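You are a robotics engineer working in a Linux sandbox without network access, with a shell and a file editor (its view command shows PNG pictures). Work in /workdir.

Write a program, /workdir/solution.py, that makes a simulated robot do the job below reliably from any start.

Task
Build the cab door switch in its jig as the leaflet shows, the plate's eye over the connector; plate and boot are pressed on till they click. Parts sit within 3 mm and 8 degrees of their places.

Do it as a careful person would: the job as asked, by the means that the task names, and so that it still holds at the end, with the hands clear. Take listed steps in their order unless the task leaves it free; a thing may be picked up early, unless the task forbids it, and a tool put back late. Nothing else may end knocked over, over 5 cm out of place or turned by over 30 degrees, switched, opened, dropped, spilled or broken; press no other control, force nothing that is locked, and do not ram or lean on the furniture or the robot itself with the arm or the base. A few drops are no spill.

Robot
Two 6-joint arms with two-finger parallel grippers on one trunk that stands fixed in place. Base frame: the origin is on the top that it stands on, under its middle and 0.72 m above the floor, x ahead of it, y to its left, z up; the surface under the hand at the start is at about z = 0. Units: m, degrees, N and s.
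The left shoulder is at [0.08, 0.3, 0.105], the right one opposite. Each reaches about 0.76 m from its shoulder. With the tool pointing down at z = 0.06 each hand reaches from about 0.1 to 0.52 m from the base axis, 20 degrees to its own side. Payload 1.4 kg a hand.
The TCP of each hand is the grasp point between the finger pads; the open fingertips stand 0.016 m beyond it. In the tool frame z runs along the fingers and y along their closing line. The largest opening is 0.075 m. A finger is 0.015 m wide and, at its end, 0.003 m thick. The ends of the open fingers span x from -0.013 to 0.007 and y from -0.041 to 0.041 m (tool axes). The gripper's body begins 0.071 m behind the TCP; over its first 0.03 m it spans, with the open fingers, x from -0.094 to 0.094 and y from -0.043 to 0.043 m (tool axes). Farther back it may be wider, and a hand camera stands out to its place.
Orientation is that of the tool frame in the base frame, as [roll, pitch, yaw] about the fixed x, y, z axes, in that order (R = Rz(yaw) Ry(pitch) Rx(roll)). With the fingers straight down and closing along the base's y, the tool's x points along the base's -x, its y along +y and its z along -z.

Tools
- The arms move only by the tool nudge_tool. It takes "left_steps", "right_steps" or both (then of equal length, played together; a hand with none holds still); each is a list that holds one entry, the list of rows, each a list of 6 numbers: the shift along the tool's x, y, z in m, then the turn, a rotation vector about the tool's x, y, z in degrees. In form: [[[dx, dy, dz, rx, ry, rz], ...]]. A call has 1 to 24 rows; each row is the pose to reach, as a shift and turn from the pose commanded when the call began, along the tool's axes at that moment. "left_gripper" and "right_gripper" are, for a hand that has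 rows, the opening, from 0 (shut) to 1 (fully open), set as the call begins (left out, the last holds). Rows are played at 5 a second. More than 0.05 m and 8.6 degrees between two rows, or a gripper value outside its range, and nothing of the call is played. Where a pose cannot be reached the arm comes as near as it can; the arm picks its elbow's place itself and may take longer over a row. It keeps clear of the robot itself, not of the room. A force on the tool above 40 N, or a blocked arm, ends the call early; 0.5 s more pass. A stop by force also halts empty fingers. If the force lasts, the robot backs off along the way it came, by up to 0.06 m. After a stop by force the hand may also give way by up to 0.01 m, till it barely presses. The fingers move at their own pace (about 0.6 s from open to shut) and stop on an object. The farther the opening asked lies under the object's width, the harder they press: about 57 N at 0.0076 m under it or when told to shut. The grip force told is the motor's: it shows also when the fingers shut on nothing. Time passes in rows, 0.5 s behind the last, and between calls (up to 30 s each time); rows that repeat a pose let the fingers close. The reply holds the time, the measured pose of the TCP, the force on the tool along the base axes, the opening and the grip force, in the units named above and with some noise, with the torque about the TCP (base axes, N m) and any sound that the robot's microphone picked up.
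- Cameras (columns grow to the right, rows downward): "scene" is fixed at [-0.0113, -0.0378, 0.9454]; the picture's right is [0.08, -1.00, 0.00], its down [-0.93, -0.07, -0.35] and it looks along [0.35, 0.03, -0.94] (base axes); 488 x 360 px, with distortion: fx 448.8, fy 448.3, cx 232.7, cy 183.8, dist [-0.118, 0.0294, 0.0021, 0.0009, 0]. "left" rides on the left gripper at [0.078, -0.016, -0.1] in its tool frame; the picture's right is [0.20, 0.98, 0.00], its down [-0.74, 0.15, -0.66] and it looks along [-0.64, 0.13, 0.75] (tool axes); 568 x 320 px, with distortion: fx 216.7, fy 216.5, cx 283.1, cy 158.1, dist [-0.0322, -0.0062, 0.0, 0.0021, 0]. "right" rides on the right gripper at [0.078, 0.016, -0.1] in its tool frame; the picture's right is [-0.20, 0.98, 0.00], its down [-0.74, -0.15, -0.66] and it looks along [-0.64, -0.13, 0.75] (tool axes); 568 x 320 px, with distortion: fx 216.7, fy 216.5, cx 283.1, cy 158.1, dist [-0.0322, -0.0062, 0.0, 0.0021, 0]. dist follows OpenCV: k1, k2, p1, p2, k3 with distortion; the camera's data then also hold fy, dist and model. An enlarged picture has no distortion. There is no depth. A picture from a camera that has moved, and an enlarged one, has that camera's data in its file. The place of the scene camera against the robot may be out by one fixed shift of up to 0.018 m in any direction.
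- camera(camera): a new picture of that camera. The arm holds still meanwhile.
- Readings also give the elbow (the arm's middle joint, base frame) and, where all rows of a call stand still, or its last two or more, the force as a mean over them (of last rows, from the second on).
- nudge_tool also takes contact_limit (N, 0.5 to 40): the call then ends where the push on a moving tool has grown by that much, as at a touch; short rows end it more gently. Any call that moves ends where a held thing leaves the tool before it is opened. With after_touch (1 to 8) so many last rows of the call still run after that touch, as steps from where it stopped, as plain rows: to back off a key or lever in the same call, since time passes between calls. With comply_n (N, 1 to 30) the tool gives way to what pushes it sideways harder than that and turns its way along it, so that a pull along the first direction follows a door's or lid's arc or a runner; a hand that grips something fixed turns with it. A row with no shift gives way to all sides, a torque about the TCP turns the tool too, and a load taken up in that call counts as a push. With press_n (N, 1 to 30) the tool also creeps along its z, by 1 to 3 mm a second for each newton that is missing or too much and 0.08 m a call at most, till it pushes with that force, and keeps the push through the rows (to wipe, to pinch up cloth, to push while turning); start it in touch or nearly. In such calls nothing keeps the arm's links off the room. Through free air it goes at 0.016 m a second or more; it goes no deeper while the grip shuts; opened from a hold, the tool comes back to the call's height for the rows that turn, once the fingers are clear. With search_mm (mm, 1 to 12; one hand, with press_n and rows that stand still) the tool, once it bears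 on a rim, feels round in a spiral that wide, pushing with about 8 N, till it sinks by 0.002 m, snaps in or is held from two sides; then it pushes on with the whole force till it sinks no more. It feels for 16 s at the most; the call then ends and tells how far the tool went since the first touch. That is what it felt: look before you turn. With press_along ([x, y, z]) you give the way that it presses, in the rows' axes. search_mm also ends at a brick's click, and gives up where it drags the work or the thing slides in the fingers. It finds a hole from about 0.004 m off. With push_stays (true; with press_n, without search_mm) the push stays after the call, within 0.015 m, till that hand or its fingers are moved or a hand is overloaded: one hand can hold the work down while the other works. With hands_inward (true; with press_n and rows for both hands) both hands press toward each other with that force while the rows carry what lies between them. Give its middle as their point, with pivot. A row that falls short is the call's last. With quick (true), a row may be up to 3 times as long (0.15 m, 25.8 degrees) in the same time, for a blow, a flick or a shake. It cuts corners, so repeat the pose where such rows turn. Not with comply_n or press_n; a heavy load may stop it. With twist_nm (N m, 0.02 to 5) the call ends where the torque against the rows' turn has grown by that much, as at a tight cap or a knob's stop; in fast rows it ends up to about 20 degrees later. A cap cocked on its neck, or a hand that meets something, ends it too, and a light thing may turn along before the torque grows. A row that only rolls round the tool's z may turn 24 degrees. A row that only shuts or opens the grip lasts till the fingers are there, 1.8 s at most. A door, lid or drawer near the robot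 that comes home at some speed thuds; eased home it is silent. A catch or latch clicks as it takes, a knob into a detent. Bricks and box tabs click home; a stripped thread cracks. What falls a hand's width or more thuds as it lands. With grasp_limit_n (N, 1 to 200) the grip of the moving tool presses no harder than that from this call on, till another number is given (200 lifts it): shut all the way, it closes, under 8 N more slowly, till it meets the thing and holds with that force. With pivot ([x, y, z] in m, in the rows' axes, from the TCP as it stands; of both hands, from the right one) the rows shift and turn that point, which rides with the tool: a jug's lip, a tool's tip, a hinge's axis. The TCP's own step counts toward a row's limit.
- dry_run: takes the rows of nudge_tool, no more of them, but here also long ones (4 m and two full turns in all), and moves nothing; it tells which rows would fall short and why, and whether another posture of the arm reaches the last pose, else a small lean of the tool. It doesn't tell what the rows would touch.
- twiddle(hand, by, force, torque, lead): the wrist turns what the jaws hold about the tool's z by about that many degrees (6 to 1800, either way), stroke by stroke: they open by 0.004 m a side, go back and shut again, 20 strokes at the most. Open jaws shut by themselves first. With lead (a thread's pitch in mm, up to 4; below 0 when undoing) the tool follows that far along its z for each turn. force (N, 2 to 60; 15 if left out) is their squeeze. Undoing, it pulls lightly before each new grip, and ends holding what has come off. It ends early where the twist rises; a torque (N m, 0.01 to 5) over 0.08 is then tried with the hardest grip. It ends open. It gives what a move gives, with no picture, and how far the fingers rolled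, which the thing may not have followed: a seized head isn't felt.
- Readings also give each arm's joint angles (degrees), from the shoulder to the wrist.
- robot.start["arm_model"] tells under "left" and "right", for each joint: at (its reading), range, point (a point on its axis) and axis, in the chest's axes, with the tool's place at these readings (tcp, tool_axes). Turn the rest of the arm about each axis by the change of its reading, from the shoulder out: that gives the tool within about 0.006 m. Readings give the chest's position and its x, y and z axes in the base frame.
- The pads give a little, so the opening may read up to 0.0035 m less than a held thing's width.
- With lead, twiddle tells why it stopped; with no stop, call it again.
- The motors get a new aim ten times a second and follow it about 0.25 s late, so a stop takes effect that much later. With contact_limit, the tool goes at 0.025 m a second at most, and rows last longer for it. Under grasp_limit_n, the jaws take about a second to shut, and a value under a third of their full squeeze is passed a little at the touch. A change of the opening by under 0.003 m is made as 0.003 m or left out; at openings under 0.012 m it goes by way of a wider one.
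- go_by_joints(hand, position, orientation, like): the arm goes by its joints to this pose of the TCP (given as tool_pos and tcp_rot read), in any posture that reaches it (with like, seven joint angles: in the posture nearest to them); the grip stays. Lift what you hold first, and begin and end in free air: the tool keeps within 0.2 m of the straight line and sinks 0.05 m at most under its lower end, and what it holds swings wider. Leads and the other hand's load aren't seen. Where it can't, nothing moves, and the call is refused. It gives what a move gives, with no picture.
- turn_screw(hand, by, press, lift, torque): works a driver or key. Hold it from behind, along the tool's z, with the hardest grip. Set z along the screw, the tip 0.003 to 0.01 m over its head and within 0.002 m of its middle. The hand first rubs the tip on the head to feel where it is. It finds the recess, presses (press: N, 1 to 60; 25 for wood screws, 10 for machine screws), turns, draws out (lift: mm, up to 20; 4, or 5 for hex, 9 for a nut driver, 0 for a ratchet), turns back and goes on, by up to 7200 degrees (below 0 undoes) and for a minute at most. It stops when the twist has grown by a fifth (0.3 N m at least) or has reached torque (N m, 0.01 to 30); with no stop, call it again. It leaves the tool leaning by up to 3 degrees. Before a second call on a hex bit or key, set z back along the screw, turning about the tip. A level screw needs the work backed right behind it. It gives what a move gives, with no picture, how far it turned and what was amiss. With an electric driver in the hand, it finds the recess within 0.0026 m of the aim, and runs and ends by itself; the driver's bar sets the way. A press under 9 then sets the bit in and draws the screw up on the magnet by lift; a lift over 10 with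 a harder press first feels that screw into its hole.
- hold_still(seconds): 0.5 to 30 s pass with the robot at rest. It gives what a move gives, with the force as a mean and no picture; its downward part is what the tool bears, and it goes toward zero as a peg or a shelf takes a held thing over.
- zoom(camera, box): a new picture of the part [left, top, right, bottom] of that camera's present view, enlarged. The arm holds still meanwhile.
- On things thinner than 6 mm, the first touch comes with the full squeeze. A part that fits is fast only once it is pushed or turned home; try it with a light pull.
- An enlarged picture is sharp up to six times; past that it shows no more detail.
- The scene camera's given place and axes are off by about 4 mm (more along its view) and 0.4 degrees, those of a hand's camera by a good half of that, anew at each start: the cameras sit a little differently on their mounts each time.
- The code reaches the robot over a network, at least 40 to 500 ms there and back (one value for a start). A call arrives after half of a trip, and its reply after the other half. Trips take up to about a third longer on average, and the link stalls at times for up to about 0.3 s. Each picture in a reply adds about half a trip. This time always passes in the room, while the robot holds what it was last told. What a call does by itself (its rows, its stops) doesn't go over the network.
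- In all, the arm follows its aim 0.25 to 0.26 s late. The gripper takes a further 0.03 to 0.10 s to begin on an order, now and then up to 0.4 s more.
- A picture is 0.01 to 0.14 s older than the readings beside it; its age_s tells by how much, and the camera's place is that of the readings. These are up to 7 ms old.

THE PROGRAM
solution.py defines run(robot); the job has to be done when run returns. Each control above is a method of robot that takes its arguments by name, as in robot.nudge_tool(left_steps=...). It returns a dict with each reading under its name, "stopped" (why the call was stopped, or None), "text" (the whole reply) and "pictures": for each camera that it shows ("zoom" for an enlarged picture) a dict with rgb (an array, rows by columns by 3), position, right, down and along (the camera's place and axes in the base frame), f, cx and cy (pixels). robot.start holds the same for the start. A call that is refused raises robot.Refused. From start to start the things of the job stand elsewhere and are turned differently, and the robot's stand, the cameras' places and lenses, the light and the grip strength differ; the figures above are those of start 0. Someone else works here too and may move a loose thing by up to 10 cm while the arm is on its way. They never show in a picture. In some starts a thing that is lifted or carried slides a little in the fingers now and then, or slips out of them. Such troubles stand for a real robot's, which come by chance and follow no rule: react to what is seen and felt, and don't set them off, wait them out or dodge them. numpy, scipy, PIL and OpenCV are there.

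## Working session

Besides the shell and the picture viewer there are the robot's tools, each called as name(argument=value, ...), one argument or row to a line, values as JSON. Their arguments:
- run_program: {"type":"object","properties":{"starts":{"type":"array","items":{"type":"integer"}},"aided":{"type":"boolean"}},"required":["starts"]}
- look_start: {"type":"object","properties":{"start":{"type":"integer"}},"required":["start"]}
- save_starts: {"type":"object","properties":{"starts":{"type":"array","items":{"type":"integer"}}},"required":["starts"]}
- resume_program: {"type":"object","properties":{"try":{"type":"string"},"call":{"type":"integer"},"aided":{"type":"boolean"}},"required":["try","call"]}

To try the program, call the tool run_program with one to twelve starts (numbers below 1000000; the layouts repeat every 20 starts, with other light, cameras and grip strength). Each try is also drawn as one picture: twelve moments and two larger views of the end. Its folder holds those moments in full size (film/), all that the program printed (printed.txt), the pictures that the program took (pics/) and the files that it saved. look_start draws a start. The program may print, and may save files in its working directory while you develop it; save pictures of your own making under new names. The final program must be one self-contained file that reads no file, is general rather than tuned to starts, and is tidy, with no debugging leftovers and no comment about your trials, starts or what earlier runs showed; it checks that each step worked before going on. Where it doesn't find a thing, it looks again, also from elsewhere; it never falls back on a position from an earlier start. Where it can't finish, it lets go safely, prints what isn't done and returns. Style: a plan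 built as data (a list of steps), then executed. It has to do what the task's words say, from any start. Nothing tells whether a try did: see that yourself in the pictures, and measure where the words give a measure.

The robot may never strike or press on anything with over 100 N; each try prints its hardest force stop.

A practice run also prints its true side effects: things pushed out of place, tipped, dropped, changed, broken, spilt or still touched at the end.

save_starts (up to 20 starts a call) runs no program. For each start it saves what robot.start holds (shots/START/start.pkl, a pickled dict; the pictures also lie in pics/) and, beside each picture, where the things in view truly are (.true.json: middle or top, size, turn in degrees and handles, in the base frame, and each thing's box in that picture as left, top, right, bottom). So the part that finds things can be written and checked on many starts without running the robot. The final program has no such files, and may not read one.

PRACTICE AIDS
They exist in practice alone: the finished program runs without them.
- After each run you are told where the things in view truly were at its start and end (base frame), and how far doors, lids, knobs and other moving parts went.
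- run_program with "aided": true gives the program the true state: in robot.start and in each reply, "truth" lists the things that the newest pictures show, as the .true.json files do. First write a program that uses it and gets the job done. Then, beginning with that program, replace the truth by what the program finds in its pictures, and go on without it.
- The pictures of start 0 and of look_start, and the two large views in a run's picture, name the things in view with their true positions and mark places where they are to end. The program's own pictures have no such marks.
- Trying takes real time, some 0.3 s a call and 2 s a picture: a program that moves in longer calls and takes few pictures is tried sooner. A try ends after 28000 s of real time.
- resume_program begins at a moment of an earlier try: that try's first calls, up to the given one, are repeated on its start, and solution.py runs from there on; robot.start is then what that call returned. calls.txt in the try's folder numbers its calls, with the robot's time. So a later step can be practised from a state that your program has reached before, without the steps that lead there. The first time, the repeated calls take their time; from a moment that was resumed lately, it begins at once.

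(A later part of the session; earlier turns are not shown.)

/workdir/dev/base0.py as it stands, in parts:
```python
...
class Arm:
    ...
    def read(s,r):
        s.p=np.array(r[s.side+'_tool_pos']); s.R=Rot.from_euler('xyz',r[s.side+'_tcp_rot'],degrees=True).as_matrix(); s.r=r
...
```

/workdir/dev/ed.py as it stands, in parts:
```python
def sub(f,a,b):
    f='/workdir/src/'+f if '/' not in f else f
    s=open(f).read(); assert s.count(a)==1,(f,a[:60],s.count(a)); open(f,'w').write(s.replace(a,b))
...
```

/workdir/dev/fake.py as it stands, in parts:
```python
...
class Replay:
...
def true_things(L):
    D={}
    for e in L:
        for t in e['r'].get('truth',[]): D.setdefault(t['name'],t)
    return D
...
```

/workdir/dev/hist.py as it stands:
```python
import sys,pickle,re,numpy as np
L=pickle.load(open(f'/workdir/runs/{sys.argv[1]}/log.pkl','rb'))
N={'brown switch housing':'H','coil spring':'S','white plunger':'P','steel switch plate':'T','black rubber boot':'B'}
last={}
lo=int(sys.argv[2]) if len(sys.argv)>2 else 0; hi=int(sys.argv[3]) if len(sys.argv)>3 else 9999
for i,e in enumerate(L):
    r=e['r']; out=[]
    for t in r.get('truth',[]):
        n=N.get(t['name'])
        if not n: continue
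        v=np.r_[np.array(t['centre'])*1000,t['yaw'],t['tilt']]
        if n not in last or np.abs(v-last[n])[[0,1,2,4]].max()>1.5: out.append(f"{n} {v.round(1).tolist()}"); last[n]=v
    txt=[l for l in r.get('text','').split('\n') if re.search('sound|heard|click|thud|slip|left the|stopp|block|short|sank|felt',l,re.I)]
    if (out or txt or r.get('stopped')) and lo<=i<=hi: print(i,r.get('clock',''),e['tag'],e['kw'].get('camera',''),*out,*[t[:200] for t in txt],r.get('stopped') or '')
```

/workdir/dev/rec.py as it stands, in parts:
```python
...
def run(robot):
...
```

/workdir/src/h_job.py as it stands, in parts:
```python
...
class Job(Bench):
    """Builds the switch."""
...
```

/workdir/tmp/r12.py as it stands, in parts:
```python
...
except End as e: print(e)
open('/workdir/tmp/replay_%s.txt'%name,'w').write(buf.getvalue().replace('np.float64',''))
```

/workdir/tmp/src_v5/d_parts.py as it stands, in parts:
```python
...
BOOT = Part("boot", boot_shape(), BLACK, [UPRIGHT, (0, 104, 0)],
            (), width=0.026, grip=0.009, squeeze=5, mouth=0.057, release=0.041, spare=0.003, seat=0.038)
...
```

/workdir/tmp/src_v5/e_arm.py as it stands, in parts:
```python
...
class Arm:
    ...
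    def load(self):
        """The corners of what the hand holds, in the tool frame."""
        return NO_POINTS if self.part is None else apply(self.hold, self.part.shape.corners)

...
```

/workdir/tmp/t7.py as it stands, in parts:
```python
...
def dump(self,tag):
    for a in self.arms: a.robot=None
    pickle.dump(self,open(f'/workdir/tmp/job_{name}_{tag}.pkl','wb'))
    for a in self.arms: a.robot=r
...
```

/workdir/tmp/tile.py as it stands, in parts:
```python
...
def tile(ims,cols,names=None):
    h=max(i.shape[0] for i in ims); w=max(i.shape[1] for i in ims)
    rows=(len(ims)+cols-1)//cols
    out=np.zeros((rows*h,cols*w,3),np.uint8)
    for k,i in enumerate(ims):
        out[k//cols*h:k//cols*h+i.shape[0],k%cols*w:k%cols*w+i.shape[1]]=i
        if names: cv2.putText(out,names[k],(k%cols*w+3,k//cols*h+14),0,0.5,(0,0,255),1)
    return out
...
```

```bash
cd /workdir; cat src/c_fit.py src/b_shapes.py; grep -h 'examine boot\|fit boot' runs/033_*/debug.txt | cut -c1-110 | sed 's/np.float64//g' | head -0; for s in 231 232 233 234 235 236 237 239 240 241 242; do echo == $s; grep -h 'examine boot\|fit boot' runs/033_start$s/debug.txt | sed 's/np.float64//g' | cut -c1-100; done
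```

```text
# ---------------------------------------------------------------- pictures and edge fitting

BORDER = 80


def pick_pixels(image, pixels):
    if np.size(pixels) == 0:
        return np.zeros((0, image.shape[2]))
    flat = np.asarray(pixels, np.float32).reshape(len(pixels), -1, 2)
    values = cv2.remap(image, flat, None, cv2.INTER_LINEAR, borderMode=cv2.BORDER_REPLICATE)
    return values.reshape(np.shape(pixels)[:-1] + image.shape[2:])


class View:
    """A picture with its camera's pose (x right, y down, z along the view); blockers are (shape, pose, margin)."""

    def __init__(self, picture, camera, blockers=()):
        self.picture = picture
        self.rgb = np.ascontiguousarray(picture["rgb"][:, :, :3])
        self.f, self.centre = picture["f"], np.array([picture["cx"], picture["cy"]])
        self.size = np.array(self.rgb.shape[1::-1])
        self.camera = camera
        self.blockers = list(blockers)
        self.blurs, self.maps, self.fills = {}, {}, {}

    @cached_property
    def tone(self):
        return np.log(self.rgb.astype(np.float32) + 20)

    @property
    def eye(self):
        return self.camera[:3, 3]

    def project(self, points):
        p = (np.asarray(points) - self.eye) @ self.camera[:3, :3]
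        return self.centre + self.f * p[..., :2] / np.maximum(p[..., 2:], 1e-3)

    def rays(self, pixels):
        p = (np.atleast_2d(pixels) - self.centre) / self.f
        return unit(np.c_[p, np.ones(len(p))] @ self.camera[:3, :3].T)

    def on_level(self, pixels, z):
        """Where the pixels' rays meet the level plane at height z."""
        rays = self.rays(pixels)
        return self.eye + rays * (z - self.eye[2]) / np.minimum(rays[:, 2:], -1e-3)

    def inside(self, pixels, margin=3):
        return np.all((pixels > margin) & (pixels < self.size - 1 - margin), axis=-1)

    def open_to(self, points, anywhere=False):
        """Which points are in the picture (or anywhere) with nothing known in front of them."""
        seen = self.inside(self.project(points)) | anywhere
        for shape, T, grow in self.blockers:
            back = inv(T)
            seen[seen] = ~shape.hides(apply(back, self.eye), apply(back, points[seen]), grow)
        return seen

    def scale(self, point):
        """Pixels per metre at a point."""
        return self.f / max((point - self.eye) @ self.camera[:3, 2], 0.02)

    def blurred(self, blur):
        if blur not in self.blurs:
            self.blurs[blur] = cv2.GaussianBlur(self.tone, (0, 0), blur)
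        return self.blurs[blur]

    def sample(self, pixels, blur):
        return pick_pixels(self.blurred(blur), pixels)

    @cached_property
    def qualities(self):
        r, g, b = cv2.split(self.blurred(0.6))
        detail = cv2.GaussianBlur(np.abs(r - cv2.GaussianBlur(self.tone[:, :, 0], (0, 0), 1.4)), (0, 0), 1.5)
        return np.dstack([g, r - b, g - (r + b) / 2, detail])

    @cached_property
    def corners(self):
        return sum(cv2.cornerMinEigenVal(channel, 7) for channel in cv2.split(self.blurred(1)))

    def colours(self, pixels):
        """Brightness, redness, greenness and the strength of fine detail at the pixels."""
        return pick_pixels(self.qualities, pixels)

    def filled(self, point):
        """The view with the gaps of a wire coil near the point filled in, so that it shows as one body."""
        size = 2 * int(1.7 * MM * self.scale(point) + 1) + 1
        if size not in self.fills:
            disc = cv2.getStructuringElement(cv2.MORPH_ELLIPSE, (size, size))
            tone = cv2.GaussianBlur(self.tone[:, :, 0], (0, 0), 0.6)
            closed, opened = (cv2.morphologyEx(tone, way, disc) for way in (cv2.MORPH_CLOSE, cv2.MORPH_OPEN))
            wiry = cv2.morphologyEx(np.minimum(closed - opened, 0.4), cv2.MORPH_CLOSE, disc)
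            self.fills[size] = np.dstack([0.6 * closed, 1.5 * wiry, 0 * wiry]), {}, {}
        view = copy.copy(self)
        view.tone, view.blurs, view.maps = self.fills[size]
        return view

    def edge_maps(self, scale):
        """How clear (in per cent) an edge of each of eight directions is near each pixel, at about a pixel a mm."""
        shrink = 1 / max(1, round(scale * MM / 0.65) / 2)
        if shrink not in self.maps:
            tone = cv2.resize(self.tone, None, fx=shrink, fy=shrink, interpolation=cv2.INTER_AREA)
            tone = cv2.GaussianBlur(tone, (0, 0), 0.7)
            gx, gy = (cv2.Sobel(tone, -1, dx, 1 - dx, scale=0.25) for dx in (1, 0))
            a, b = (gx * gx - gy * gy).sum(axis=2), 2 * (gx * gy).sum(axis=2)
            size = np.hypot(a, b) ** 0.5
            strength = np.clip((size - 0.025) / 0.12, 0, 1) * (size / (cv2.dilate(size, np.ones((3, 3))) + 1e-6))
            maps = [cv2.dilate(strength * ((1 + np.cos(np.arctan2(b, a) - k * np.pi / 4)) / 2) ** 4, np.ones((3, 3)))
                    for k in range(8)]
            maps = (100 * np.array(maps) - 50 * np.roll(maps, 4, axis=0)).astype(np.int8)
            self.maps[shrink] = np.pad(maps, ((0, 0), (BORDER, BORDER), (BORDER, BORDER)))
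        return shrink, self.maps[shrink]

    def edges_of(self, shape, T, anywhere=False):
        """The shape's visible edge points: indices, places, pixels and normals in the picture."""
        eye = apply(inv(T), self.eye)
        points, tangents, seen = shape.outline(eye)
        seen[seen] = ~shape.hides(eye, points[seen])
        index = np.flatnonzero(seen)
        index = index[self.open_to(apply(T, points[index]), anywhere)]
        places = apply(T, points[index])
        pixels = self.project(places)
        along = unit(self.project(places + 1e-4 * tangents[index] @ T[:3, :3].T) - pixels)
        return index, places, pixels, along[:, ::-1] * [1, -1]

    def steps(self, pixels, normals, reach, keep=4):
        """Offsets and strengths of the clearest steps in tone along each normal."""
        blur = 0.8 if reach < 10 else 1.5
        offsets = np.arange(-np.ceil(reach) - 2, np.ceil(reach) + 3)
        along = normals[:, ::-1] * [1, -1]
        line = pixels[:, None] + offsets[:, None] * normals[:, None]
        lanes = [self.sample(line + k * blur * along[:, None], blur) for k in (-2, 0, 2)]
        tones = sum(lanes) / 3
        across = np.linalg.norm(tones[:, 2:] - tones[:, :-2], axis=2) * blur
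        sideways = np.linalg.norm(lanes[2] - lanes[0], axis=2)[:, 1:-1] / 2
        before, mid, after = across[:, :-2], across[:, 1:-1], across[:, 2:]
        peak = (mid > before) & (mid >= after) & (mid > 1.5 * sideways[:, 1:-1]) & (mid > 0.035)
        where = offsets[2:-2] + 0.5 * (before - after) / np.minimum(before - 2 * mid + after, -1e-9)
        strength = np.where(peak, mid, 0)
        best = np.argsort(-strength, axis=1)[:, :keep]
        return np.take_along_axis(where, best, 1), np.take_along_axis(strength, best, 1)


@dataclass
class Fit:
    pose: np.ndarray
    score: float = 0.0
    seen: int = 0
    information: np.ndarray = field(default_factory=lambda: np.zeros((6, 6)))
    marks: float = 1.0


def match(where, strength, offset, width):
    """For each edge point the likeliest step near its present offset, and a weight for it."""
    likely = np.minimum(strength / 0.25, 1) ** 0.7 * np.exp(-0.5 * ((where - offset[:, None]) / width) ** 2)
    best = likely.argmax(axis=1)[:, None]
    return np.take_along_axis(where, best, 1)[:, 0], np.take_along_axis(likely, best, 1)[:, 0]


def fit_shape(shape, views, guess, spread, reaches=(4, 2, 1, 0.6), prior=None):
    """Fits a shape's edges to the views.

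    spread says how far each of the six coordinates may stray from the prior (the guess if none
    is given), or is a 6 x 6 information matrix. reaches are the search widths in mm, round by
    round. The score is the share of edge points that found a step in the picture.
    """
    prior = guess if prior is None else prior
    hold = spread if np.ndim(spread) == 2 else np.diag(1 / np.square(spread))
    T, result = guess, Fit(guess)
    for reach in reaches:
        parts, marks = [], []
        for view in views:
            index, places, pixels, normals = view.edges_of(shape, T)
            if len(places) < 8:
                continue
            marks += list(index < shape.marks)
            scale = view.scale(T[:3, 3])
            p = (places - view.eye) @ view.camera[:3, :3]
            depth = -(normals * p[:, :2]).sum(axis=1) / p[:, 2]
            push = view.f / p[:, 2:] * np.c_[normals, depth] @ view.camera[:3, :3].T
            width = max(reach * MM * scale, 2.0)
            parts.append((np.c_[push, np.cross(places - T[:3, 3], push)], width, scale,
                          *view.steps(pixels, normals, width)))
        if not parts:
            return Fit(guess)
        step, off = np.zeros(6), difference(T, prior)
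        for narrow in (0.6, 0.45, 0.35):
            information, pull = np.zeros((6, 6)), np.zeros(6)
            for J, width, scale, where, strength in parts:
                target, weight = match(where, strength, J @ step, narrow * width)
                weight = weight / (3 * max(narrow * width, 0.2 * MM * scale)) ** 2
                information += J.T @ (J * weight[:, None])
                pull += J.T @ (weight * target)
            step = np.linalg.solve(information + hold, pull - hold @ off)
        T = moved(T, step)
        hits = np.concatenate([
            ((np.abs(where - (J @ step)[:, None]) < max(0.3 * MM * scale, 0.9)) & (strength > 0.05)).any(axis=1)
            for J, width, scale, where, strength in parts])
        result = Fit(T, float(hits.mean()), len(hits), information, (hits[marks].sum() + 2) / (sum(marks) + 2))
    return result


def slides(reach, axes=(X, Y)):
    """A grid of shifts along two axes."""
    steps = np.linspace(-reach, reach, 2 * int(reach / (0.8 * MM)) + 1)
    return np.stack(np.meshgrid(steps, steps), -1).reshape(-1, 2) @ np.array(axes)


def scan(shape, views, poses, shifts, keep=3):
    """Slides the shape's outline over the views from each pose; gives the best (score, pose) pairs."""
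    found, moves = [], {}
    for T in poses:
        middle, totals, count = apply(T, shape.middle), np.zeros(len(shifts)), 0
        for view in views:
            _, _, pixels, normals = view.edges_of(shape, T, anywhere=True)
            if len(pixels) < 12:
                continue
            shrink, maps = view.edge_maps(view.scale(middle))
            key = (id(view), *middle.round(3))
            if key not in moves:
                move = (view.project(middle + shifts) - view.project(middle)) * shrink
                moves[key] = np.clip(np.round(move), 1 - BORDER, BORDER - 1).astype(int).T
            across, down = moves[key]
            size = (np.ptp(down) + 1, np.ptp(across) + 1)
            windows = np.lib.stride_tricks.sliding_window_view(maps, size, axis=(1, 2))
            bins = np.round(np.arctan2(normals[:, 1], normals[:, 0]) / (np.pi / 8)).astype(int) % 8
            u, v = (np.round((pixels + 0.5) * shrink - 0.5).astype(int) + BORDER + [across.min(), down.min()]).T
            near = (u >= 0) & (u < windows.shape[2]) & (v >= 0) & (v < windows.shape[1])
            total = windows[bins[near], v[near], u[near]].sum(axis=0, dtype=np.int32)
            total = cv2.GaussianBlur(total.astype(np.float32) / 100, (0, 0), 0.8)
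            totals += total[down - down.min(), across - across.min()]
            count += len(pixels)
        if count:
            found.append((totals.max() / count, shifted(T, shifts[totals.argmax()])))
    return sorted(found, key=lambda item: -item[0])[:keep]

# ---------------------------------------------------------------- shapes

class Shape:
    """The edges, round outlines, convex pieces and some inner points of a thing. Built in mm, kept in m.

    An edge point shows where its two faces look to different sides of the line of sight; a sharp
    edge is given two opposite faces, so that it always shows. The first marks edge points are
    those that tell the thing from others with a like outline.
    """

    def __init__(self, spacing=1.5):
        self.spacing = spacing
        self.edges = np.zeros((0, 4, 3))
        self.round = np.zeros((0, 6))
        self.corners = np.zeros((0, 3))
        self.inner = np.zeros((0, 3))
        self.solids = []
        self.marks = 0

    @property
    def middle(self):
        return (self.corners.min(axis=0) + self.corners.max(axis=0)) / 2

    def shares(self, length):
        n = max(2, int(round(length / self.spacing)))
        return (np.arange(n)[:, None] + 0.5) / n

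    def add(self, points, tangents, faces):
        self.edges = np.vstack([self.edges, np.stack(np.broadcast_arrays(points * MM, unit(tangents), *faces), 1)])

    def line(self, *corners, faces=(Z, -Z)):
        for a, b in zip(np.array(corners, float), np.array(corners[1:], float)):
            self.add(a + self.shares(np.linalg.norm(b - a)) * (b - a), b - a, faces)

    def loop(self, outline, z):
        self.line(*[(x, y, z) for x, y in list(outline) + [outline[0]]])

    def ring(self, radius, z, x=0.0, y=0.0, arc=(0, 360), slopes=((0, 1), (0, -1))):
        a = (arc[0] + (arc[1] - arc[0]) * self.shares(radius * (arc[1] - arc[0]) * DEG)) * DEG
        out = np.cos(a) * X + np.sin(a) * Y
        self.add([x, y, z] + radius * out, np.cross(Z, out), [nr * out + nz * Z for nr, nz in slopes])

    def solid(self, corners):
        corners = np.array(corners, float) * MM
        hull = ConvexHull(corners)
        self.solids.append(np.unique(hull.equations.round(7), axis=0))
        self.corners = np.vstack([self.corners, corners])
        spots = np.random.default_rng(0).uniform(hull.min_bound, hull.max_bound, (min(int(hull.area * 1e5), 200), 3))
        self.inner = np.vstack([self.inner, spots[(spots @ hull.equations[:, :3].T + hull.equations[:, 3]).max(axis=1) < -0.5 * MM]])

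    def block(self, xs, ys, zs, edges=True):
        self.solid(list(itertools.product(xs, ys, zs)))
        if edges:
            outline = rectangle(xs, ys)
            for z in zs:
                self.loop(outline, z)
            for x, y in outline:
                self.line((x, y, zs[0]), (x, y, zs[1]))

    def post(self, profile, x=0.0, y=0.0):
        a = np.arange(16) * np.pi / 8
        self.solid([(x + r * np.cos(b), y + r * np.sin(b), z) for r, z in profile for b in a])

    def lathe(self, profile, x=0.0, y=0.0):
        """A convex body of revolution about an upright axis; profile is (radius, z) from the bottom up."""
        self.post(profile, x, y)
        profile = np.array(profile, float)
        sides = np.diff(profile, axis=0)
        slopes = np.vstack([(0, -1), unit(sides[:, ::-1] * [1, -1]), (0, 1)])
        for k, (radius, z) in enumerate(profile):
            self.ring(radius, z, x, y, slopes=slopes[k:k + 2])
        for start, side, slope in zip(profile, sides, slopes[1:]):
            along = start + self.shares(np.linalg.norm(side)) * side
            self.round = np.vstack([self.round, np.c_[along * MM, np.tile([x * MM, y * MM, *slope], (len(along), 1))]])

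    def outline(self, eye):
        """Edge points and their directions as seen from eye, and which of them show."""
        r, z, x, y, nr, nz = np.repeat(self.round, 2, axis=0).T
        cos = (r * nr - nz * (eye[2] - z)) / np.maximum(nr * np.hypot(eye[0] - x, eye[1] - y), 1e-9)
        a = np.arctan2(eye[1] - y, eye[0] - x) + np.arccos(np.clip(cos, -1, 1)) * np.tile([1, -1], len(self.round))
        rim = np.c_[x + r * np.cos(a), y + r * np.sin(a), z]
        along = unit(np.cross(np.c_[nr * np.cos(a), nr * np.sin(a), nz], rim - eye))
        points, tangents, face, other_face = self.edges.transpose(1, 0, 2)
        shows = (face * (eye - points)).sum(axis=1) * (other_face * (eye - points)).sum(axis=1) <= 0
        return np.vstack([points, rim]), np.vstack([tangents, along]), np.r_[shows, np.abs(cos) < 1]

    def hides(self, eye, points, grow=-0.15 * MM):
        """Which points lie behind or inside the shape, grown by the given margin."""
        hidden, rays = np.zeros(len(points), bool), (points - eye).T
        for planes in self.solids:
            gap = (planes[:, :3] @ eye + planes[:, 3] - grow)[:, None]
            rate = planes[:, :3] @ rays
            if ((gap > 0) & (gap + rate > 0)).all(axis=1).any():
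                continue
            t = -gap / np.where(np.abs(rate) < 1e-12, 1e-12, rate)
            hidden |= np.where(rate < 0, t, 0).max(axis=0) < np.minimum(np.where(rate >= 0, t, 1).min(axis=0), 1)
        return hidden

    def gap_to(self, points):
        """A lower bound of each point's distance from the shape; negative inside."""
        return np.min([(p[:, :3] @ points.T + p[:, 3:]).max(axis=0) for p in self.solids], axis=0)


def rectangle(xs, ys):
    return [(xs[0], ys[0]), (xs[1], ys[0]), (xs[1], ys[1]), (xs[0], ys[1])]

== 231
  examine boot [(0.76, [354.0, -120.0, -0.0], 2, -4), (0.44, [345.0, -120.0, 9.0], 106, -178)]
  examine boot [(0.81, [354.0, -120.0, -0.0], 2, -4), (0.45, [345.0, -120.0, 9.0], 106, -178)]
  fit boot 0.54 167 [(0.54), (0.22)] [-0.4  0.6  2.2 -1.   0.4  0. ]
  fit boot 0.79 193 [(0.79), (0.31)] [ 0.9 -0.4 -0.5 -0.  -0.1 -0. ]
  fit boot 0.79 195 [(0.79), (0.31)] [ 0.1  0.  -0.  -0.  -0.3 -0. ]
  fit boot 0.7 306 [(0.62), (0.56)] [-0.   0.4  2.3 -0.2  1.1 -0. ]
  fit boot 0.71 300 [(0.58), (0.55)] [ 0.2  0.4  0.8 -0.3 -0.3  0. ]
== 232
  examine boot [(0.79, [210.0, -81.0, -2.0], 2, -4), (0.43, [201.0, -88.0, 11.0], 108, -140)]
  examine boot [(0.81, [210.0, -81.0, -2.0], 2, -4), (0.43, [201.0, -88.0, 11.0], 108, -140)]
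  fit boot 0.26 214 [(0.0), (0.0)] [ 1.5  1.2 -3.9 -0.7  1.3 -0. ]
  fit boot 0.17 307 [(0.0), (0.0)] [-0.3 -0.5  1.8  1.1 -1.  -0. ]
  examine boot [(0.67, [214.0, -13.0, 51.0], 3, -4), (0.59, [207.0, -14.0, 60.0], 107, -164)]
  examine boot [(0.84, [213.0, -12.0, 51.0], 2, 0), (0.57, [207.0, -14.0, 60.0], 107, -164)]
  fit boot 0.39 168 [(0.39), (0.39)] [ 2.1  4.4 -0.4  5.9 -3.2  0.1]
  fit boot 0.4 162 [(0.4), (0.27)] [-2.8 -2.6  2.4 -9.   5.5  0.1]
  fit boot 0.7 212 [(0.7), (0.7)] [ 1.6 -0.3 -0.3  2.3 -1.1  0. ]
  fit boot 0.73 205 [(0.73), (0.73)] [ 0.2  0.1  0.   1.  -0.3  0. ]
  fit boot 0.68 306 [(0.58), (0.56)] [ 0.4  1.2  1.9  0.5 -1.4 -0. ]
  fit boot 0.6 312 [(0.49), (0.49)] [-0.3  0.6  1.1 -0.8 -0.3  0. ]
== 233
  examine boot [(0.77, [290.0, 56.0, 1.0], 2, 4), (0.5, [283.0, 61.0, 11.0], 107, 143)]
  examine boot [(0.84, [288.0, 56.0, 1.0], 1, 8), (0.48, [284.0, 63.0, 11.0], 106, 123)]
  fit boot 0.44 172 [(0.44), (0.44)] [-0.7 -0.5  0.6  1.8  1.1  0. ]
  fit boot 0.43 181 [(0.43), (0.43)] [-0.1 -0.4 -0.2 -0.8  0.1 -0. ]
  fit boot 0.77 309 [(0.67), (0.69)] [ 0.7 -0.2  2.6 -1.  -1.7  0. ]
  fit boot 0.7 307 [(0.56), (0.6)] [ 0.2  0.3  1.1  1.7 -0.4 -0. ]
== 234
  examine boot [(0.74, [235.0, -105.0, -2.0], 2, 4), (0.48, [226.0, -108.0, 9.0], 107, -161)]
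  examine boot [(0.77, [235.0, -105.0, -2.0], 2, 4), (0.43, [226.0, -108.0, 9.0], 107, -161)]
  fit boot 0.54 175 [(0.54), (0.24)] [-0.8  1.3  0.3  3.2 -1.8  0. ]
  fit boot 0.5 178 [(0.5), (0.22)] [-0.2  0.2 -0.   0.9 -0.2  0. ]
  fit boot 0.59 199 [(0.59), (0.25)] [ 1.8 -0.4 -1.3 -0.6  0.2 -0. ]
  fit boot 0.69 202 [(0.69), (0.29)] [ 0.1 -0.1  0.2 -0.1 -0.6 -0. ]
  fit boot 0.57 311 [(0.55), (0.51)] [-0.8 -0.1  3.9 -1.4  1.6  0. ]
  fit boot 0.69 309 [(0.57), (0.53)] [-0.5 -0.4  1.  -0.9 -0.1  0. ]
== 235
  examine boot [(0.72, [308.0, -90.0, -2.0], 2, 0), (0.44, [299.0, -87.0, 12.0], 105, 158)]
  examine boot [(0.76, [308.0, -90.0, -2.0], 2, 0), (0.43, [298.0, -93.0, 9.0], 104, -157)]
  fit boot 0.55 177 [(0.55), (0.24)] [ 0.   1.7  3.5  0.7 -0.9  0. ]
  fit boot 0.77 199 [(0.77), (0.32)] [ 1.2 -0.3 -0.7 -0.4  0.5  0. ]
  fit boot 0.78 198 [(0.78), (0.32)] [ 0.  -0.1  0.2 -0.  -0.4 -0. ]
  fit boot 0.7 311 [(0.64), (0.59)] [-0.4  0.6  2.8 -1.1  0.2 -0. ]
  fit boot 0.65 309 [(0.54), (0.53)] [-0.2  0.9  1.2 -1.3  0.1 -0. ]
== 236
  examine boot [(0.73, [389.0, -9.0, -0.0], 1, 4), (0.48, [380.0, -13.0, 12.0], 103, -159)]
  examine boot [(0.82, [387.0, -10.0, 1.0], 2, 4), (0.61, [380.0, -13.0, 11.0], 107, -157)]
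  fit boot 0.44 179 [(0.44), (0.2)] [ 0.1  1.8  2.2  1.5 -2.7  0. ]
  fit boot 0.68 212 [(0.68), (0.34)] [ 0.7 -1.4 -1.1 -0.7  1.4  0. ]
  fit boot 0.72 206 [(0.72), (0.36)] [ 0.2 -0.1  0.  -0.2 -0.6 -0. ]
  fit boot 0.67 309 [(0.57), (0.54)] [ 0.2  0.7  1.9 -0.7  0.5  0. ]
  fit boot 0.64 310 [(0.52), (0.5)] [ 0.   1.   1.3 -0.7  0.5 -0. ]
== 237
  examine boot [(0.72, [243.0, 35.0, 1.0], 2, -4), (0.49, [235.0, 37.0, 12.0], 107, 162)]
  examine boot [(0.76, [243.0, 35.0, 1.0], 2, -4), (0.43, [235.0, 37.0, 12.0], 107, 162)]
  fit boot 0.32 193 [(0.32), (0.28)] [-0.2 -1.3  1.2 -0.2  2.5  0. ]
  examine boot [(0.71, [216.0, -25.0, 2.0], 3, -64), (0.38, [214.0, -17.0, 12.0], 106, 104)]
  examine boot [(0.78, [216.0, -25.0, 4.0], 3, -64), (0.41, [214.0, -17.0, 12.0], 106, 104)]
  fit boot 0.5 179 [(0.5), (0.4)] [ 1.1 -1.5  3.2 -1.3  1.6 -0. ]
  fit boot 0.5 187 [(0.5), (0.4)] [-0.5 -0.5  0.2 -1.2  0.7 -0. ]
  fit boot 0.65 309 [(0.52), (0.56)] [-0.3  0.5  2.7 -0.7  0.8  0. ]
  fit boot 0.66 307 [(0.53), (0.57)] [-0.3 -0.1  1.9  0.9  0.6  0. ]
== 239
  examine boot [(0.77, [312.0, -152.0, -2.0], 2, -4), (0.41, [306.0, -162.0, 11.0], 108, -121)]
  examine boot [(0.78, [312.0, -152.0, -2.0], 2, -4), (0.43, [304.0, -157.0, 10.0], 104, -157)]
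  fit boot 0.38 199 [(0.38), (0.38)] [-0.9 -0.4  1.7 -0.5  0.  -0. ]
  fit boot 0.37 194 [(0.37), (0.37)] [-0.2 -1.   0.6 -2.4 -0.5 -0.1]
  fit boot 0.69 307 [(0.61), (0.56)] [ 0.7  0.8  1.7 -1.4 -0.5  0. ]
  fit boot 0.68 307 [(0.52), (0.52)] [ 0.2  0.7  0.7 -0.6  0.5 -0. ]
== 240
  examine boot [(0.66, [170.0, -116.0, 1.0], 1, 0), (0.51, [165.0, -110.0, 12.0], 104, 127)]
  examine boot [(0.74, [167.0, -116.0, 4.0], 2, -4), (0.54, [164.0, -109.0, 14.0], 107, 115)]
  fit boot 0.46 154 [(0.46), (0.19)] [-0.4 -0.2  3.3  0.6  0.7  0. ]
  fit boot 0.56 170 [(0.56), (0.25)] [-1.1 -0.9  0.4 -0.6 -0.2 -0. ]
  fit boot 0.59 160 [(0.59), (0.26)] [ 0.6  0.7 -0.6 -0.1  0.8 -0. ]
  fit boot 0.7 309 [(0.55), (0.61)] [-0.3  0.7  2.6 -0.2  0.8  0. ]
  fit boot 0.61 302 [(0.47), (0.51)] [ 0.2  0.5  1.3 -1.1 -1.6  0. ]
== 241
  examine boot [(0.68, [368.0, -180.0, -4.0], 2, 0), (0.38, [358.0, -177.0, 10.0], 105, 164)]
  examine boot [(0.76, [366.0, -178.0, -3.0], 2, 4), (0.38, [357.0, -181.0, 10.0], 105, -159)]
  fit boot 0.43 196 [(0.43), (0.43)] [-0.2  2.3 -1.8  3.5 -0.3  0. ]
  fit boot 0.52 195 [(0.52), (0.52)] [-0.6 -0.3  0.2 -0.3  1.8  0. ]
  fit boot 0.62 304 [(0.52), (0.52)] [ 0.5  1.1  2.5  1.5 -0.9 -0. ]
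  fit boot 0.62 302 [(0.53), (0.49)] [ 0.6 -0.8  1.3 -2.  -1.7 -0. ]
== 242
  examine boot [(0.78, [179.0, -209.0, -2.0], 3, -4), (0.42, [184.0, -220.0, 11.0], 105, -63)]
  examine boot [(0.83, [181.0, -208.0, -1.0], 2, -8), (0.46, [179.0, -217.0, 9.0], 105, -97)]
  fit boot 0.5 157 [(0.5), (0.19)] [ 1.5  0.4  1.6 -1.4  1.1 -0. ]
  fit boot 0.54 153 [(0.54), (0.2)] [ 0.4 -0.2 -0.2 -0.8 -0.  -0. ]
  fit boot 0.66 308 [(0.56), (0.54)] [ 0.1  0.7  2.1 -1.   0.3 -0. ]
  fit boot 0.65 307 [(0.54), (0.53)] [-0.2  0.6  1.1 -0.5  0.8  0. ]
```

```bash
cd /workdir; for f in runs/0{2[0-9],3[0-9]}_*/debug.txt; do awk -v f=$f '/INJECTED/{inj=1} /has slipped/{ if(!inj) print f, $2, prev2; inj=0} {prev2=prev; prev=$0}' $f; done | cut -c1-120; ls runs | wc -l; echo; grep -h -A6 '^grasp boot' runs/033_*/debug.txt | grep opening | tr '\n' ';'; cat dev/fake.py; python3 dev/hist.py 033_start238 255 300 2>&1 | tail -20;  python3 dev/hist.py 033_start232 270 330 2>&1 | tail -20
```

```text
runs/020_start139/debug.txt plate   opening 33.3 45.5
runs/025_start167/debug.txt spring   opening 13.2 12.8
runs/029_start209/debug.txt housing   opening 27.1 30.5
runs/029_start209/debug.txt spring   opening 12.9 12.2
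runs/031_start212/debug.txt plate   opening 33.3 40.4
runs/031_start216/debug.txt spring   opening 13.2 12.0
runs/032_start223/debug.txt plunger   opening 10.6 19.4
runs/032_start223/debug.txt plunger set down plunger 7.65 [ 328. -192.    9.] -150 97 from 97 pitch 30
runs/032_start224/debug.txt plunger set down plunger 8.08 [228.   8.   9.] 30 97 from 97 pitch 28
runs/032_start224/debug.txt plate   opening 33.4 43.6
runs/032_start225/debug.txt boot   opening 20.9 6.7
runs/032_start228/debug.txt housing   opening 27.4 33.1
runs/032_start228/debug.txt boot   opening 22.1 3.3
runs/032_start228/debug.txt boot set down boot 3.16 [365. -25.   0.] 0 0 from 0 pitch 10
runs/032_start230/debug.txt spring   opening 13.4 9.9
runs/033_start232/debug.txt boot   opening 19.4 15.7
runs/033_start234/debug.txt housing   opening 27.3 32.1
runs/033_start238/debug.txt boot   opening 20.2 7.3
127

# kinematics-only stand-in and replay of recorded tries
exec(open('/workdir/dev/lib.py').read())
class End(Exception): pass
class Replay:
    class Refused(Exception): pass
    def __init__(s,run,verbose=False):
        s.L=load(run); s.start=s.L[0]['r']; s.i=0; s.verbose=verbose
    def __getattr__(s,name):
        def call(**kw):
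            s.i+=1
            if s.i>=len(s.L): raise End('end of log')
            e=s.L[s.i]
            if e['tag']!=name or (name=='zoom' and kw['camera']!=e['kw']['camera']): raise End(f'diverged at {s.i}: {name} vs {e["tag"]}')
            return e['r']
        return call
NAMES={'housing':'brown switch housing','spring':'coil spring','plunger':'white plunger','plate':'steel switch plate','boot':'black rubber boot'}
def true_things(L):
    D={}
    for e in L:
        for t in e['r'].get('truth',[]): D.setdefault(t['name'],t)
    return D
def mosaic(views,sc=1500):
    xs=np.arange(0.56,0.0,-1/sc); ys=np.arange(0.4,-0.4,-1/sc); P=np.stack(np.broadcast_arrays(xs[:,None],ys[None],0.0),-1)
    out=np.zeros(P.shape,np.float32); best=np.zeros(P.shape[:2])
    for v in views:
        px=v.project(P); ok=v.open_to(P.reshape(-1,3)).reshape(P.shape[:2])
        w=ok*(-unit(P-v.eye)[...,2]); im=cv2.remap(v.rgb,px.astype(np.float32),None,cv2.INTER_LINEAR)
        out[w>best]=im[w>best]; best=np.maximum(best,w)
    return out[:,:,::-1].astype(np.uint8).copy(),lambda p:(int((0.4-p[1])*sc),int((0.56-p[0])*sc))
def refresh(b):
    for arm,q,v in b.views:
        T=arm.tool_at(q); v.camera=T@arm.mount; v.blockers=[(v.blockers[0][0],T,v.blockers[0][2])]
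    return [v for _,_,v in b.views]
# overlays: record the best fit per (shape, views) while replaying
FITS=[]; KEEP=[]
_fit_shape=fit_shape
def fit_shape(shape,views,*a,**k):
    f=_fit_shape(shape,views,*a,**k)
    for v in views if KEEP else []:
        old=[e for e in FITS if e['rgb'] is v.rgb and e['shape'] is shape]
        if old and old[0]['fit'].score>=f.score: continue
        e=dict(rgb=v.rgb,shape=shape,fit=f,px=v.edges_of(shape,f.pose)[2],)
        if old: old[0].update(e)
        else: FITS.append(e)
    return f
def overlays(r,ids,sc=1.0,cols=3,gamma=0.8,out='/workdir/tmp/a.png'):
    ims=[];names=[]
    for i in ids:
        if not r.L[i]['r']['pictures']: continue
        rgb=pic(r.L[i])['rgb']; im=cv2.resize((255*(rgb[:,:,::-1]/255.)**gamma).astype(np.uint8),None,fx=sc,fy=sc,interpolation=cv2.INTER_CUBIC); nm=str(i)
        for k,e in enumerate([e for e in FITS if np.shares_memory(e['rgb'],rgb)]):
            nm+=f" {e['fit'].score:.2f}"
            for p in e['px']: cv2.circle(im,tuple(int(round(c*16)) for c in (p+0.5)*sc-0.5),8,[(0,0,255),(255,0,255),(0,255,255),(0,255,0)][k%4],-1,cv2.LINE_AA,4)
        ims.append(im); names.append(nm)
    cv2.imwrite(out,tile(ims,cols,names))
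def pics(r): return [i for i,e in enumerate(r.L) if i and e['r']['pictures']]
def replay(name,fn=None,quiet=True):
    import io,contextlib
    r=Replay(name); FITS.clear(); KEEP.append(1); buf=io.StringIO()
    try:
        with contextlib.redirect_stdout(buf if quiet else sys.stdout): (fn or run)(r)
    except End as e: print(e)
    r.out=buf.getvalue(); return r
MOVES=[]
_fplay=Arm.play
def play(self,aims,*a,**k):
    q0,a0=self.joints,self.aim; r=_fplay(self,aims,*a,**k)
    MOVES.append(dict(i=self.robot.i,side=self.side,q0=q0,a0=a0,aims=np.array(aims),q=self.joints,F=self.force,M=np.array(self.reply[self.side+'_moment']),arm=self,said=r)); return r
Arm.play=play
292 455.9 nudge_tool  B [232.0, -17.0, 11.0, 93.0, 177.0] 
294 458.1 nudge_tool  B [231.0, -18.0, 42.0, 93.0, 177.0] 
296 462.2 nudge_tool  B [267.0, 69.0, 87.0, 82.0, 177.0] 
```

```bash
cd /workdir; python3 dev/hist.py 033_start238 215 260 2>&1 | tail -20;  python3 dev/hist.py 033_start232 235 270 2>&1 | tail; grep -h -A8 '^grasp boot' runs/033_*/debug.txt | grep -h 'opening' | tr '\n' ';'; cat > tmp/b1.py <<'EOF'
exec(open('/workdir/dev/fake.py').read())
# in-hand boot pictures
ims=[];names=[]
for name in sys.argv[1:]:
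    L=load(name)
    idx=[]
    for i,e in enumerate(L):
        if e['tag']=='zoom':
            B=[t for t in e['r'].get('truth',[]) if t['name']=='black rubber boot']
            if B and 0.075<B[0]['centre'][2]<0.1: idx.append(i)
    print(name,idx)
    for i in idx[:2]:
        ims.append((255*(pic(L[i])['rgb'][:,:,::-1]/255.)**0.6).astype(np.uint8)); names.append(f"{name[-3:]} {i}")
cv2.imwrite('/workdir/tmp/a.png',tile(ims,2,names))
EOF
python3 tmp/b1.py 033_start237 033_start239 033_start231 2>&1 | tail
```

```text
215 335.1 nudge_tool  T [268.0, 52.0, 47.0, -90.0, 0.0] heard: snap 
242 370.1 nudge_tool  B [267.0, -116.0, 43.0, -4.0, 2.0] 
244 372.7 nudge_tool  B [233.0, -17.0, 11.0, 98.0, 180.0] stopped in row 7 (left hand): the held thing left the tool; the commanded pose is now the measured one stopped in row 7 (left hand): the held thing left the tool; the commanded pose is now the measured one
235 351.2 nudge_tool  B [207.0, -83.0, 46.0, 165.0, 0.0] 
237 354.1 nudge_tool  B [211.0, -13.0, 61.0, -166.0, 0.0] stopped in row 9 (right hand): the held thing left the tool; the commanded pose is now the measured one stopped in row 9 (right hand): the held thing left the tool; the commanded pose is now the measured one
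033_start237 [274, 275, 308, 309, 311, 312]
033_start239 [241, 242, 245, 246]
033_start231 [277, 278, 282, 283, 285, 286]
```

View /workdir/tmp/a.png

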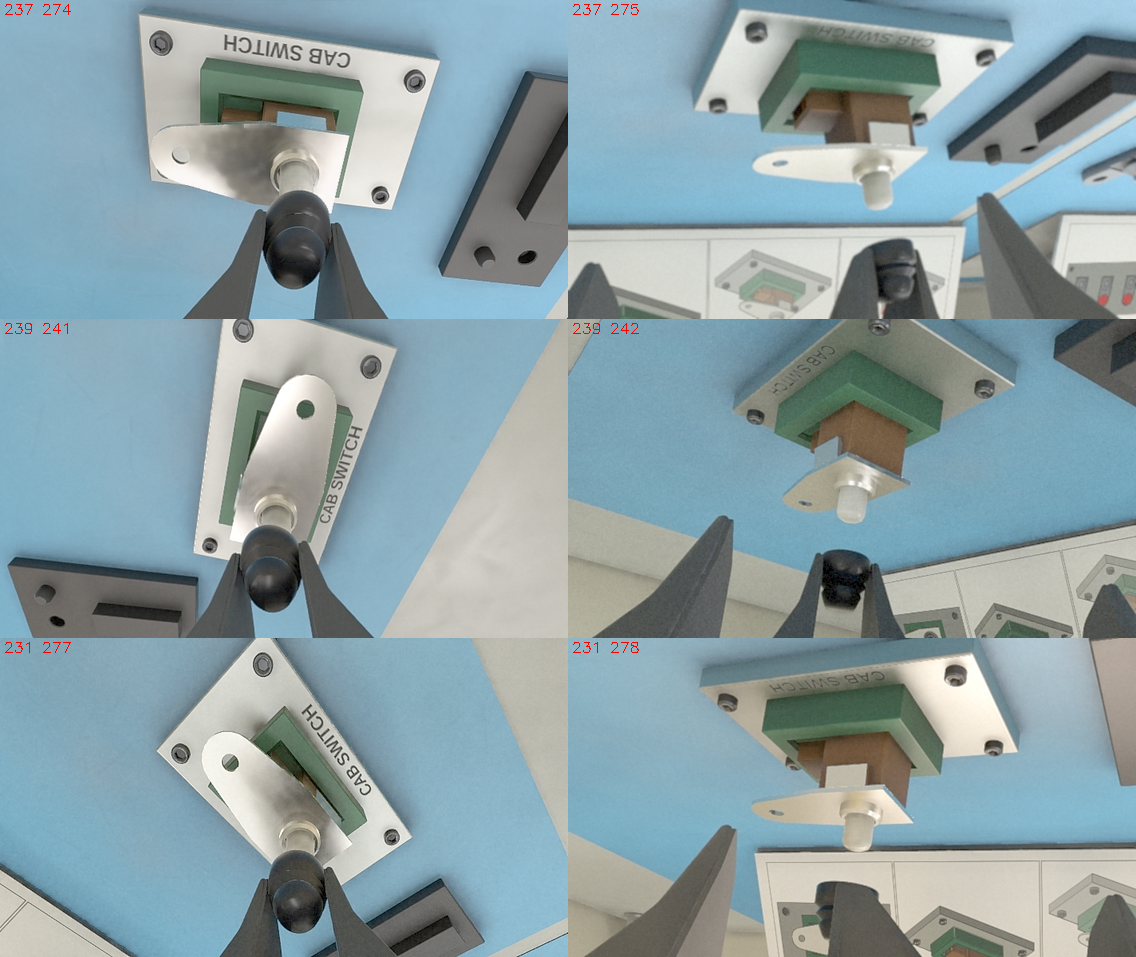

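```bash
cd /workdir; cat > tmp/b2.py <<'EOF'
exec(open('/workdir/dev/fake.py').read())
L=load('033_start238')
idx=[i for i in range(244,400) if L[i]['tag']=='zoom']
print(idx)
sel=[i for i in idx if i<292][-7:]+[i for i in idx if i>296][:2]
cv2.imwrite('/workdir/tmp/a.png',tile([(255*(pic(L[i])['rgb'][:,:,::-1]/255.)**0.6).astype(np.uint8) for i in sel],3,[str(i) for i in sel]))
EOF
python3 tmp/b2.py 2>&1 | tail; cat src/a_geometry.py | sed -n 30,99p
```

```text
[253, 256, 261, 264, 268, 276, 279, 283, 285, 287, 289, 291, 299, 300, 315, 318, 322, 324, 326, 328, 336, 337, 349, 352, 356, 358, 360, 362, 370, 371, 375, 376, 388, 391, 395, 397, 399]
    return cv2.Rodrigues(np.asarray(vector, float))[0]


def turn_vector(R):
    return Rotation.from_matrix(R).as_rotvec()


def turn_onto(a, b):
    """The smallest rotation that takes direction a to direction b."""
    axis = np.cross(a, b)
    if np.linalg.norm(axis) < 1e-9:
        axis = np.cross(a, [0.48, 0.6, 0.64])
    return turn(unit(axis) * angle(a, b))


def angle(a, b):
    return np.arctan2(np.linalg.norm(np.cross(a, b)), np.dot(a, b))


def bearing(v):
    return np.arctan2(v[1], v[0])


def wrap(a):
    return (a + np.pi) % (2 * np.pi) - np.pi


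def pose(position=(0, 0, 0), R=np.eye(3)):
    T = np.eye(4)
    T[:3, :3], T[:3, 3] = R, position
    return T


def inv(T):
    return pose(-T[:3, :3].T @ T[:3, 3], T[:3, :3].T)


def apply(T, points):
    return np.asarray(points, float) @ T[:3, :3].T + T[:3, 3]


def shifted(T, shift):
    return pose(T[:3, 3] + shift, T[:3, :3])


def moved(T, step):
    """T shifted by step[:3] and turned about its own origin by step[3:], in the outer axes."""
    return pose(T[:3, 3] + step[:3], turn(step[3:]) @ T[:3, :3])


def difference(A, B):
    """The step with moved(B, step) == A."""
    return np.r_[A[:3, 3] - B[:3, 3], turn_vector(A[:3, :3] @ B[:3, :3].T)]


def with_spin(T, like):
    """T turned about its own z axis so that it faces as nearly as may be as the other pose does."""
    return pose(T[:3, 3], turn_onto(like[:3, 2], T[:3, 2]) @ like[:3, :3])


def axes_along(z, y):
    """The rotation with this z axis whose y axis is as near as may be to y."""
    x = unit(np.cross(y, z))
    return np.c_[x, np.cross(unit(z), x), unit(z)]


def hand_axes(heading, pitch=0.0, roll=0.0):
    """Fingers down, camera looking towards heading; pitch swings the fingertips that way."""
    return turn(heading * Z) @ turn(-pitch * Y) @ turn(roll * X) @ np.diag([-1.0, 1, -1])
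```

View /workdir/tmp/a.png

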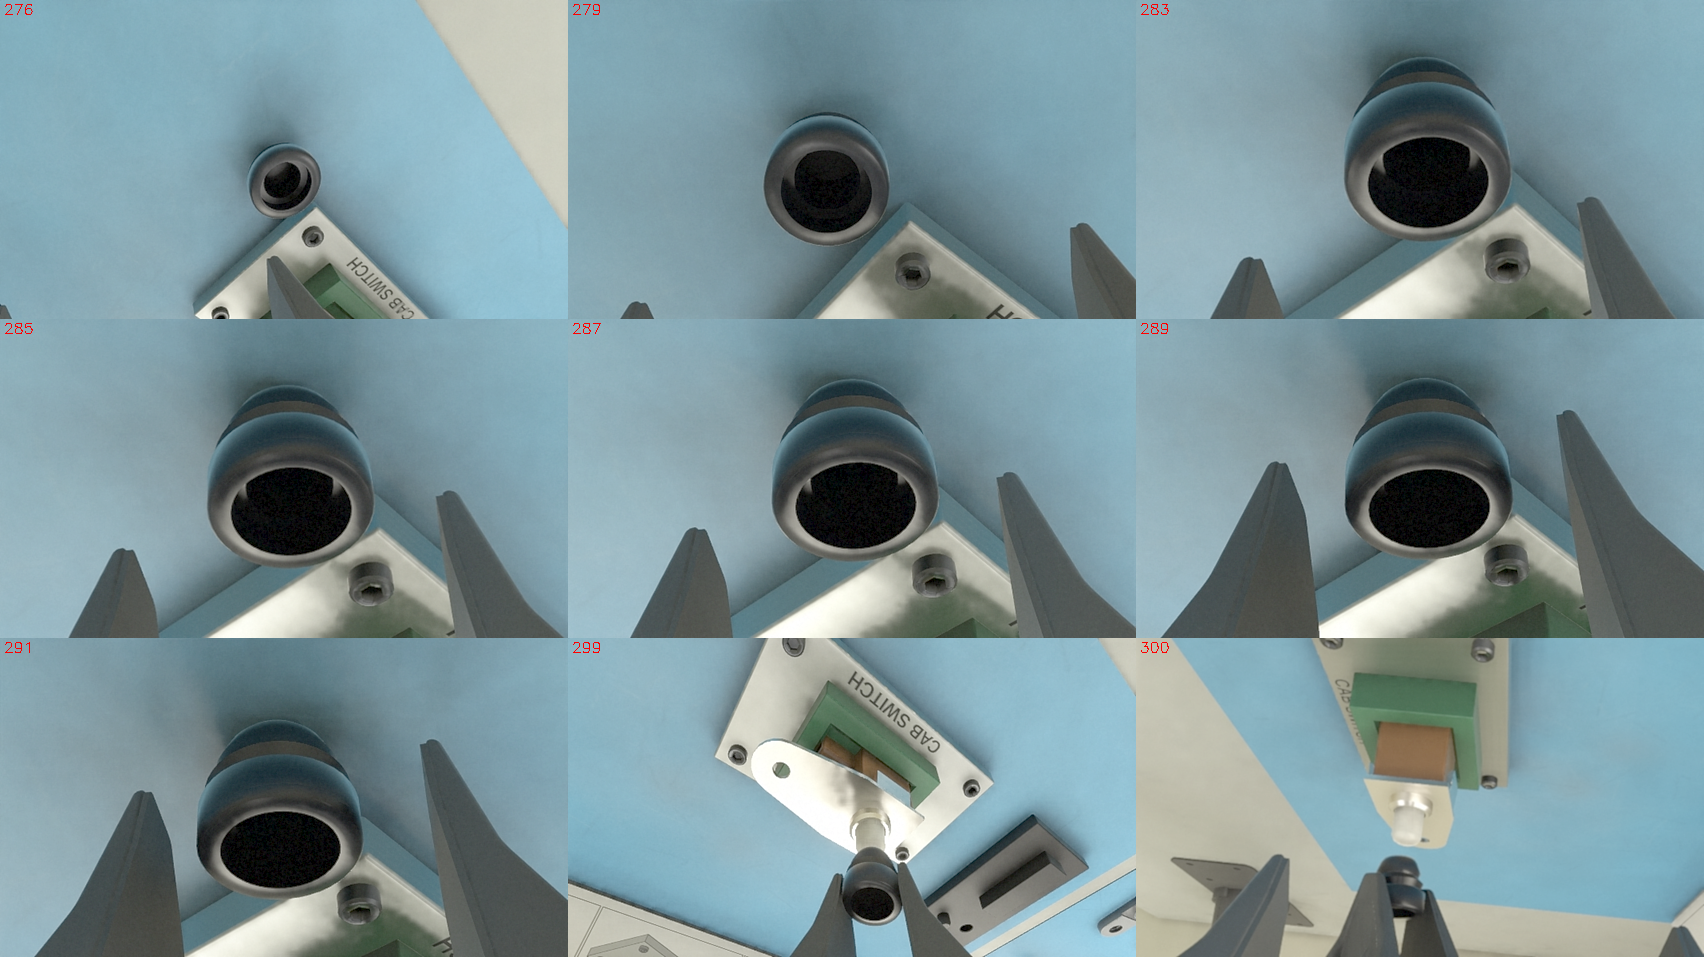

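```bash
cd /workdir; export OMP_NUM_THREADS=1 OPENBLAS_NUM_THREADS=1; cat > tmp/e4.py <<'EOF'
import sys; sys.path.insert(0,'dev')
from ed import *
sub('b_shapes.py','''def rectangle(xs, ys):''','''class Squashed:
    """A shape as it looks when stretched by a factor along each of its axes."""

    def __init__(self, shape, factors):
        self.shape, self.factors = shape, factors
        self.middle, self.marks = shape.middle * factors, shape.marks

    def outline(self, eye):
        points, tangents, shows = self.shape.outline(eye / self.factors)
        return points * self.factors, tangents * self.factors, shows

    def hides(self, eye, points):
        return self.shape.hides(eye / self.factors, points / self.factors)


def rectangle(xs, ys):''')
EOF
python3 tmp/e4.py; cat dev/lib.py | head -30; cat > tmp/b3.py <<'EOF'
exec(open('/workdir/dev/fake.py').read())
import io,contextlib
CASES=[]
_f=Job.fit_at_jig
def fj(self,part,views,guess,starts,spread):
    r=_f(self,part,views,guess,starts,spread)
    if part is BOOT and any(a.part is BOOT for a in self.arms):
        arm=[a for a in self.arms if a.part is BOOT][0]
        T=[t for e in arm.robot.L[arm.robot.i-1:arm.robot.i+1] for t in e['r'].get('truth',[]) if t['name']=='black rubber boot']
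        CASES.append(dict(name=name,i=arm.robot.i,views=[(v.picture,v.camera,list(v.blockers)) for v in views],guess=guess,starts=starts,spread=spread,fit=r[1].pose,score=r[1].score,opening=arm.opening,tool=arm.tool,truth=T[:1],jig=self.jig,tjig=[t for t in true_things(arm.robot.L).values() if 'jig' in t['name']]))
    return r
Job.fit_at_jig=fj
for name in sys.argv[2:]:
    r=Replay(name)
    try:
        with contextlib.redirect_stdout(io.StringIO()): run(r)
    except End as e: print(e)
    print(name,len(CASES),flush=True)
pickle.dump(CASES,open(f'/workdir/tmp/boot_{sys.argv[1]}.pkl','wb'))
EOF
(timeout 570 python3 tmp/b3.py a 033_start231 033_start233 033_start234 033_start235 033_start236 2>&1 | tail -8) & (timeout 570 python3 tmp/b3.py b 033_start237 033_start239 033_start240 033_start241 033_start242 2>&1 | tail -8); wait
```

```text
import glob,sys
sys.path.insert(0,'/workdir/dev')
from util import *
for f in sorted(glob.glob('/workdir/src/[a-y]_*.py')):
    exec(compile(open(f).read(),f,'exec'))
def campose(p):
    R=np.c_[p['right'],p['down'],p['along']]
    u,_,v=np.linalg.svd(R)
    return pose(p['position'],u@v)
def toolpose(r,side):
    return pose(r[side+'_tool_pos'],Rotation.from_euler('xyz',r[side+'_tcp_rot'],degrees=True).as_matrix())
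def draw(view,items,sc=1,crop=None):
    im=cv2.resize(view.rgb[:,:,::-1],None,fx=sc,fy=sc,interpolation=cv2.INTER_CUBIC)
    for k,(shape,T) in enumerate(items):
        _,_,px,n=view.edges_of(shape,T)
        for p in px: cv2.circle(im,tuple(int(round(c*16)) for c in (p+0.5)*sc-0.5),10,[(0,0,255),(255,0,255),(0,255,255),(0,255,0),(255,255,0),(0,128,255)][k%6],-1,cv2.LINE_AA,4)
    return im
def straight(p):
    p=dict(p)
    if 'dist' in p:
        K=np.array([[p['f'],0,p['cx']],[0,p.get('fy',p['f']),p['cy']],[0,0,1]]); K2=K.copy(); K2[1,1]=p['f']
        p['rgb']=cv2.undistort(np.ascontiguousarray(p['rgb']),K,np.array(p['dist'],float),None,K2)
    return p
def truth(s):
    import json
    D={}
    for f in glob.glob(f'/workdir/shots/{s}/pics/*.true.json'):
        j=json.load(open(f))
        if isinstance(j,dict): j=[v for v in j.values() if isinstance(v,list)][0] if any(isinstance(v,list) for v in j.values()) else []
        for t in j:
033_start237 3
033_start239 5
033_start240 8
033_start241 10
033_start242 12
033_start231 3
033_start233 5
033_start234 9
033_start235 12
033_start236 15
```

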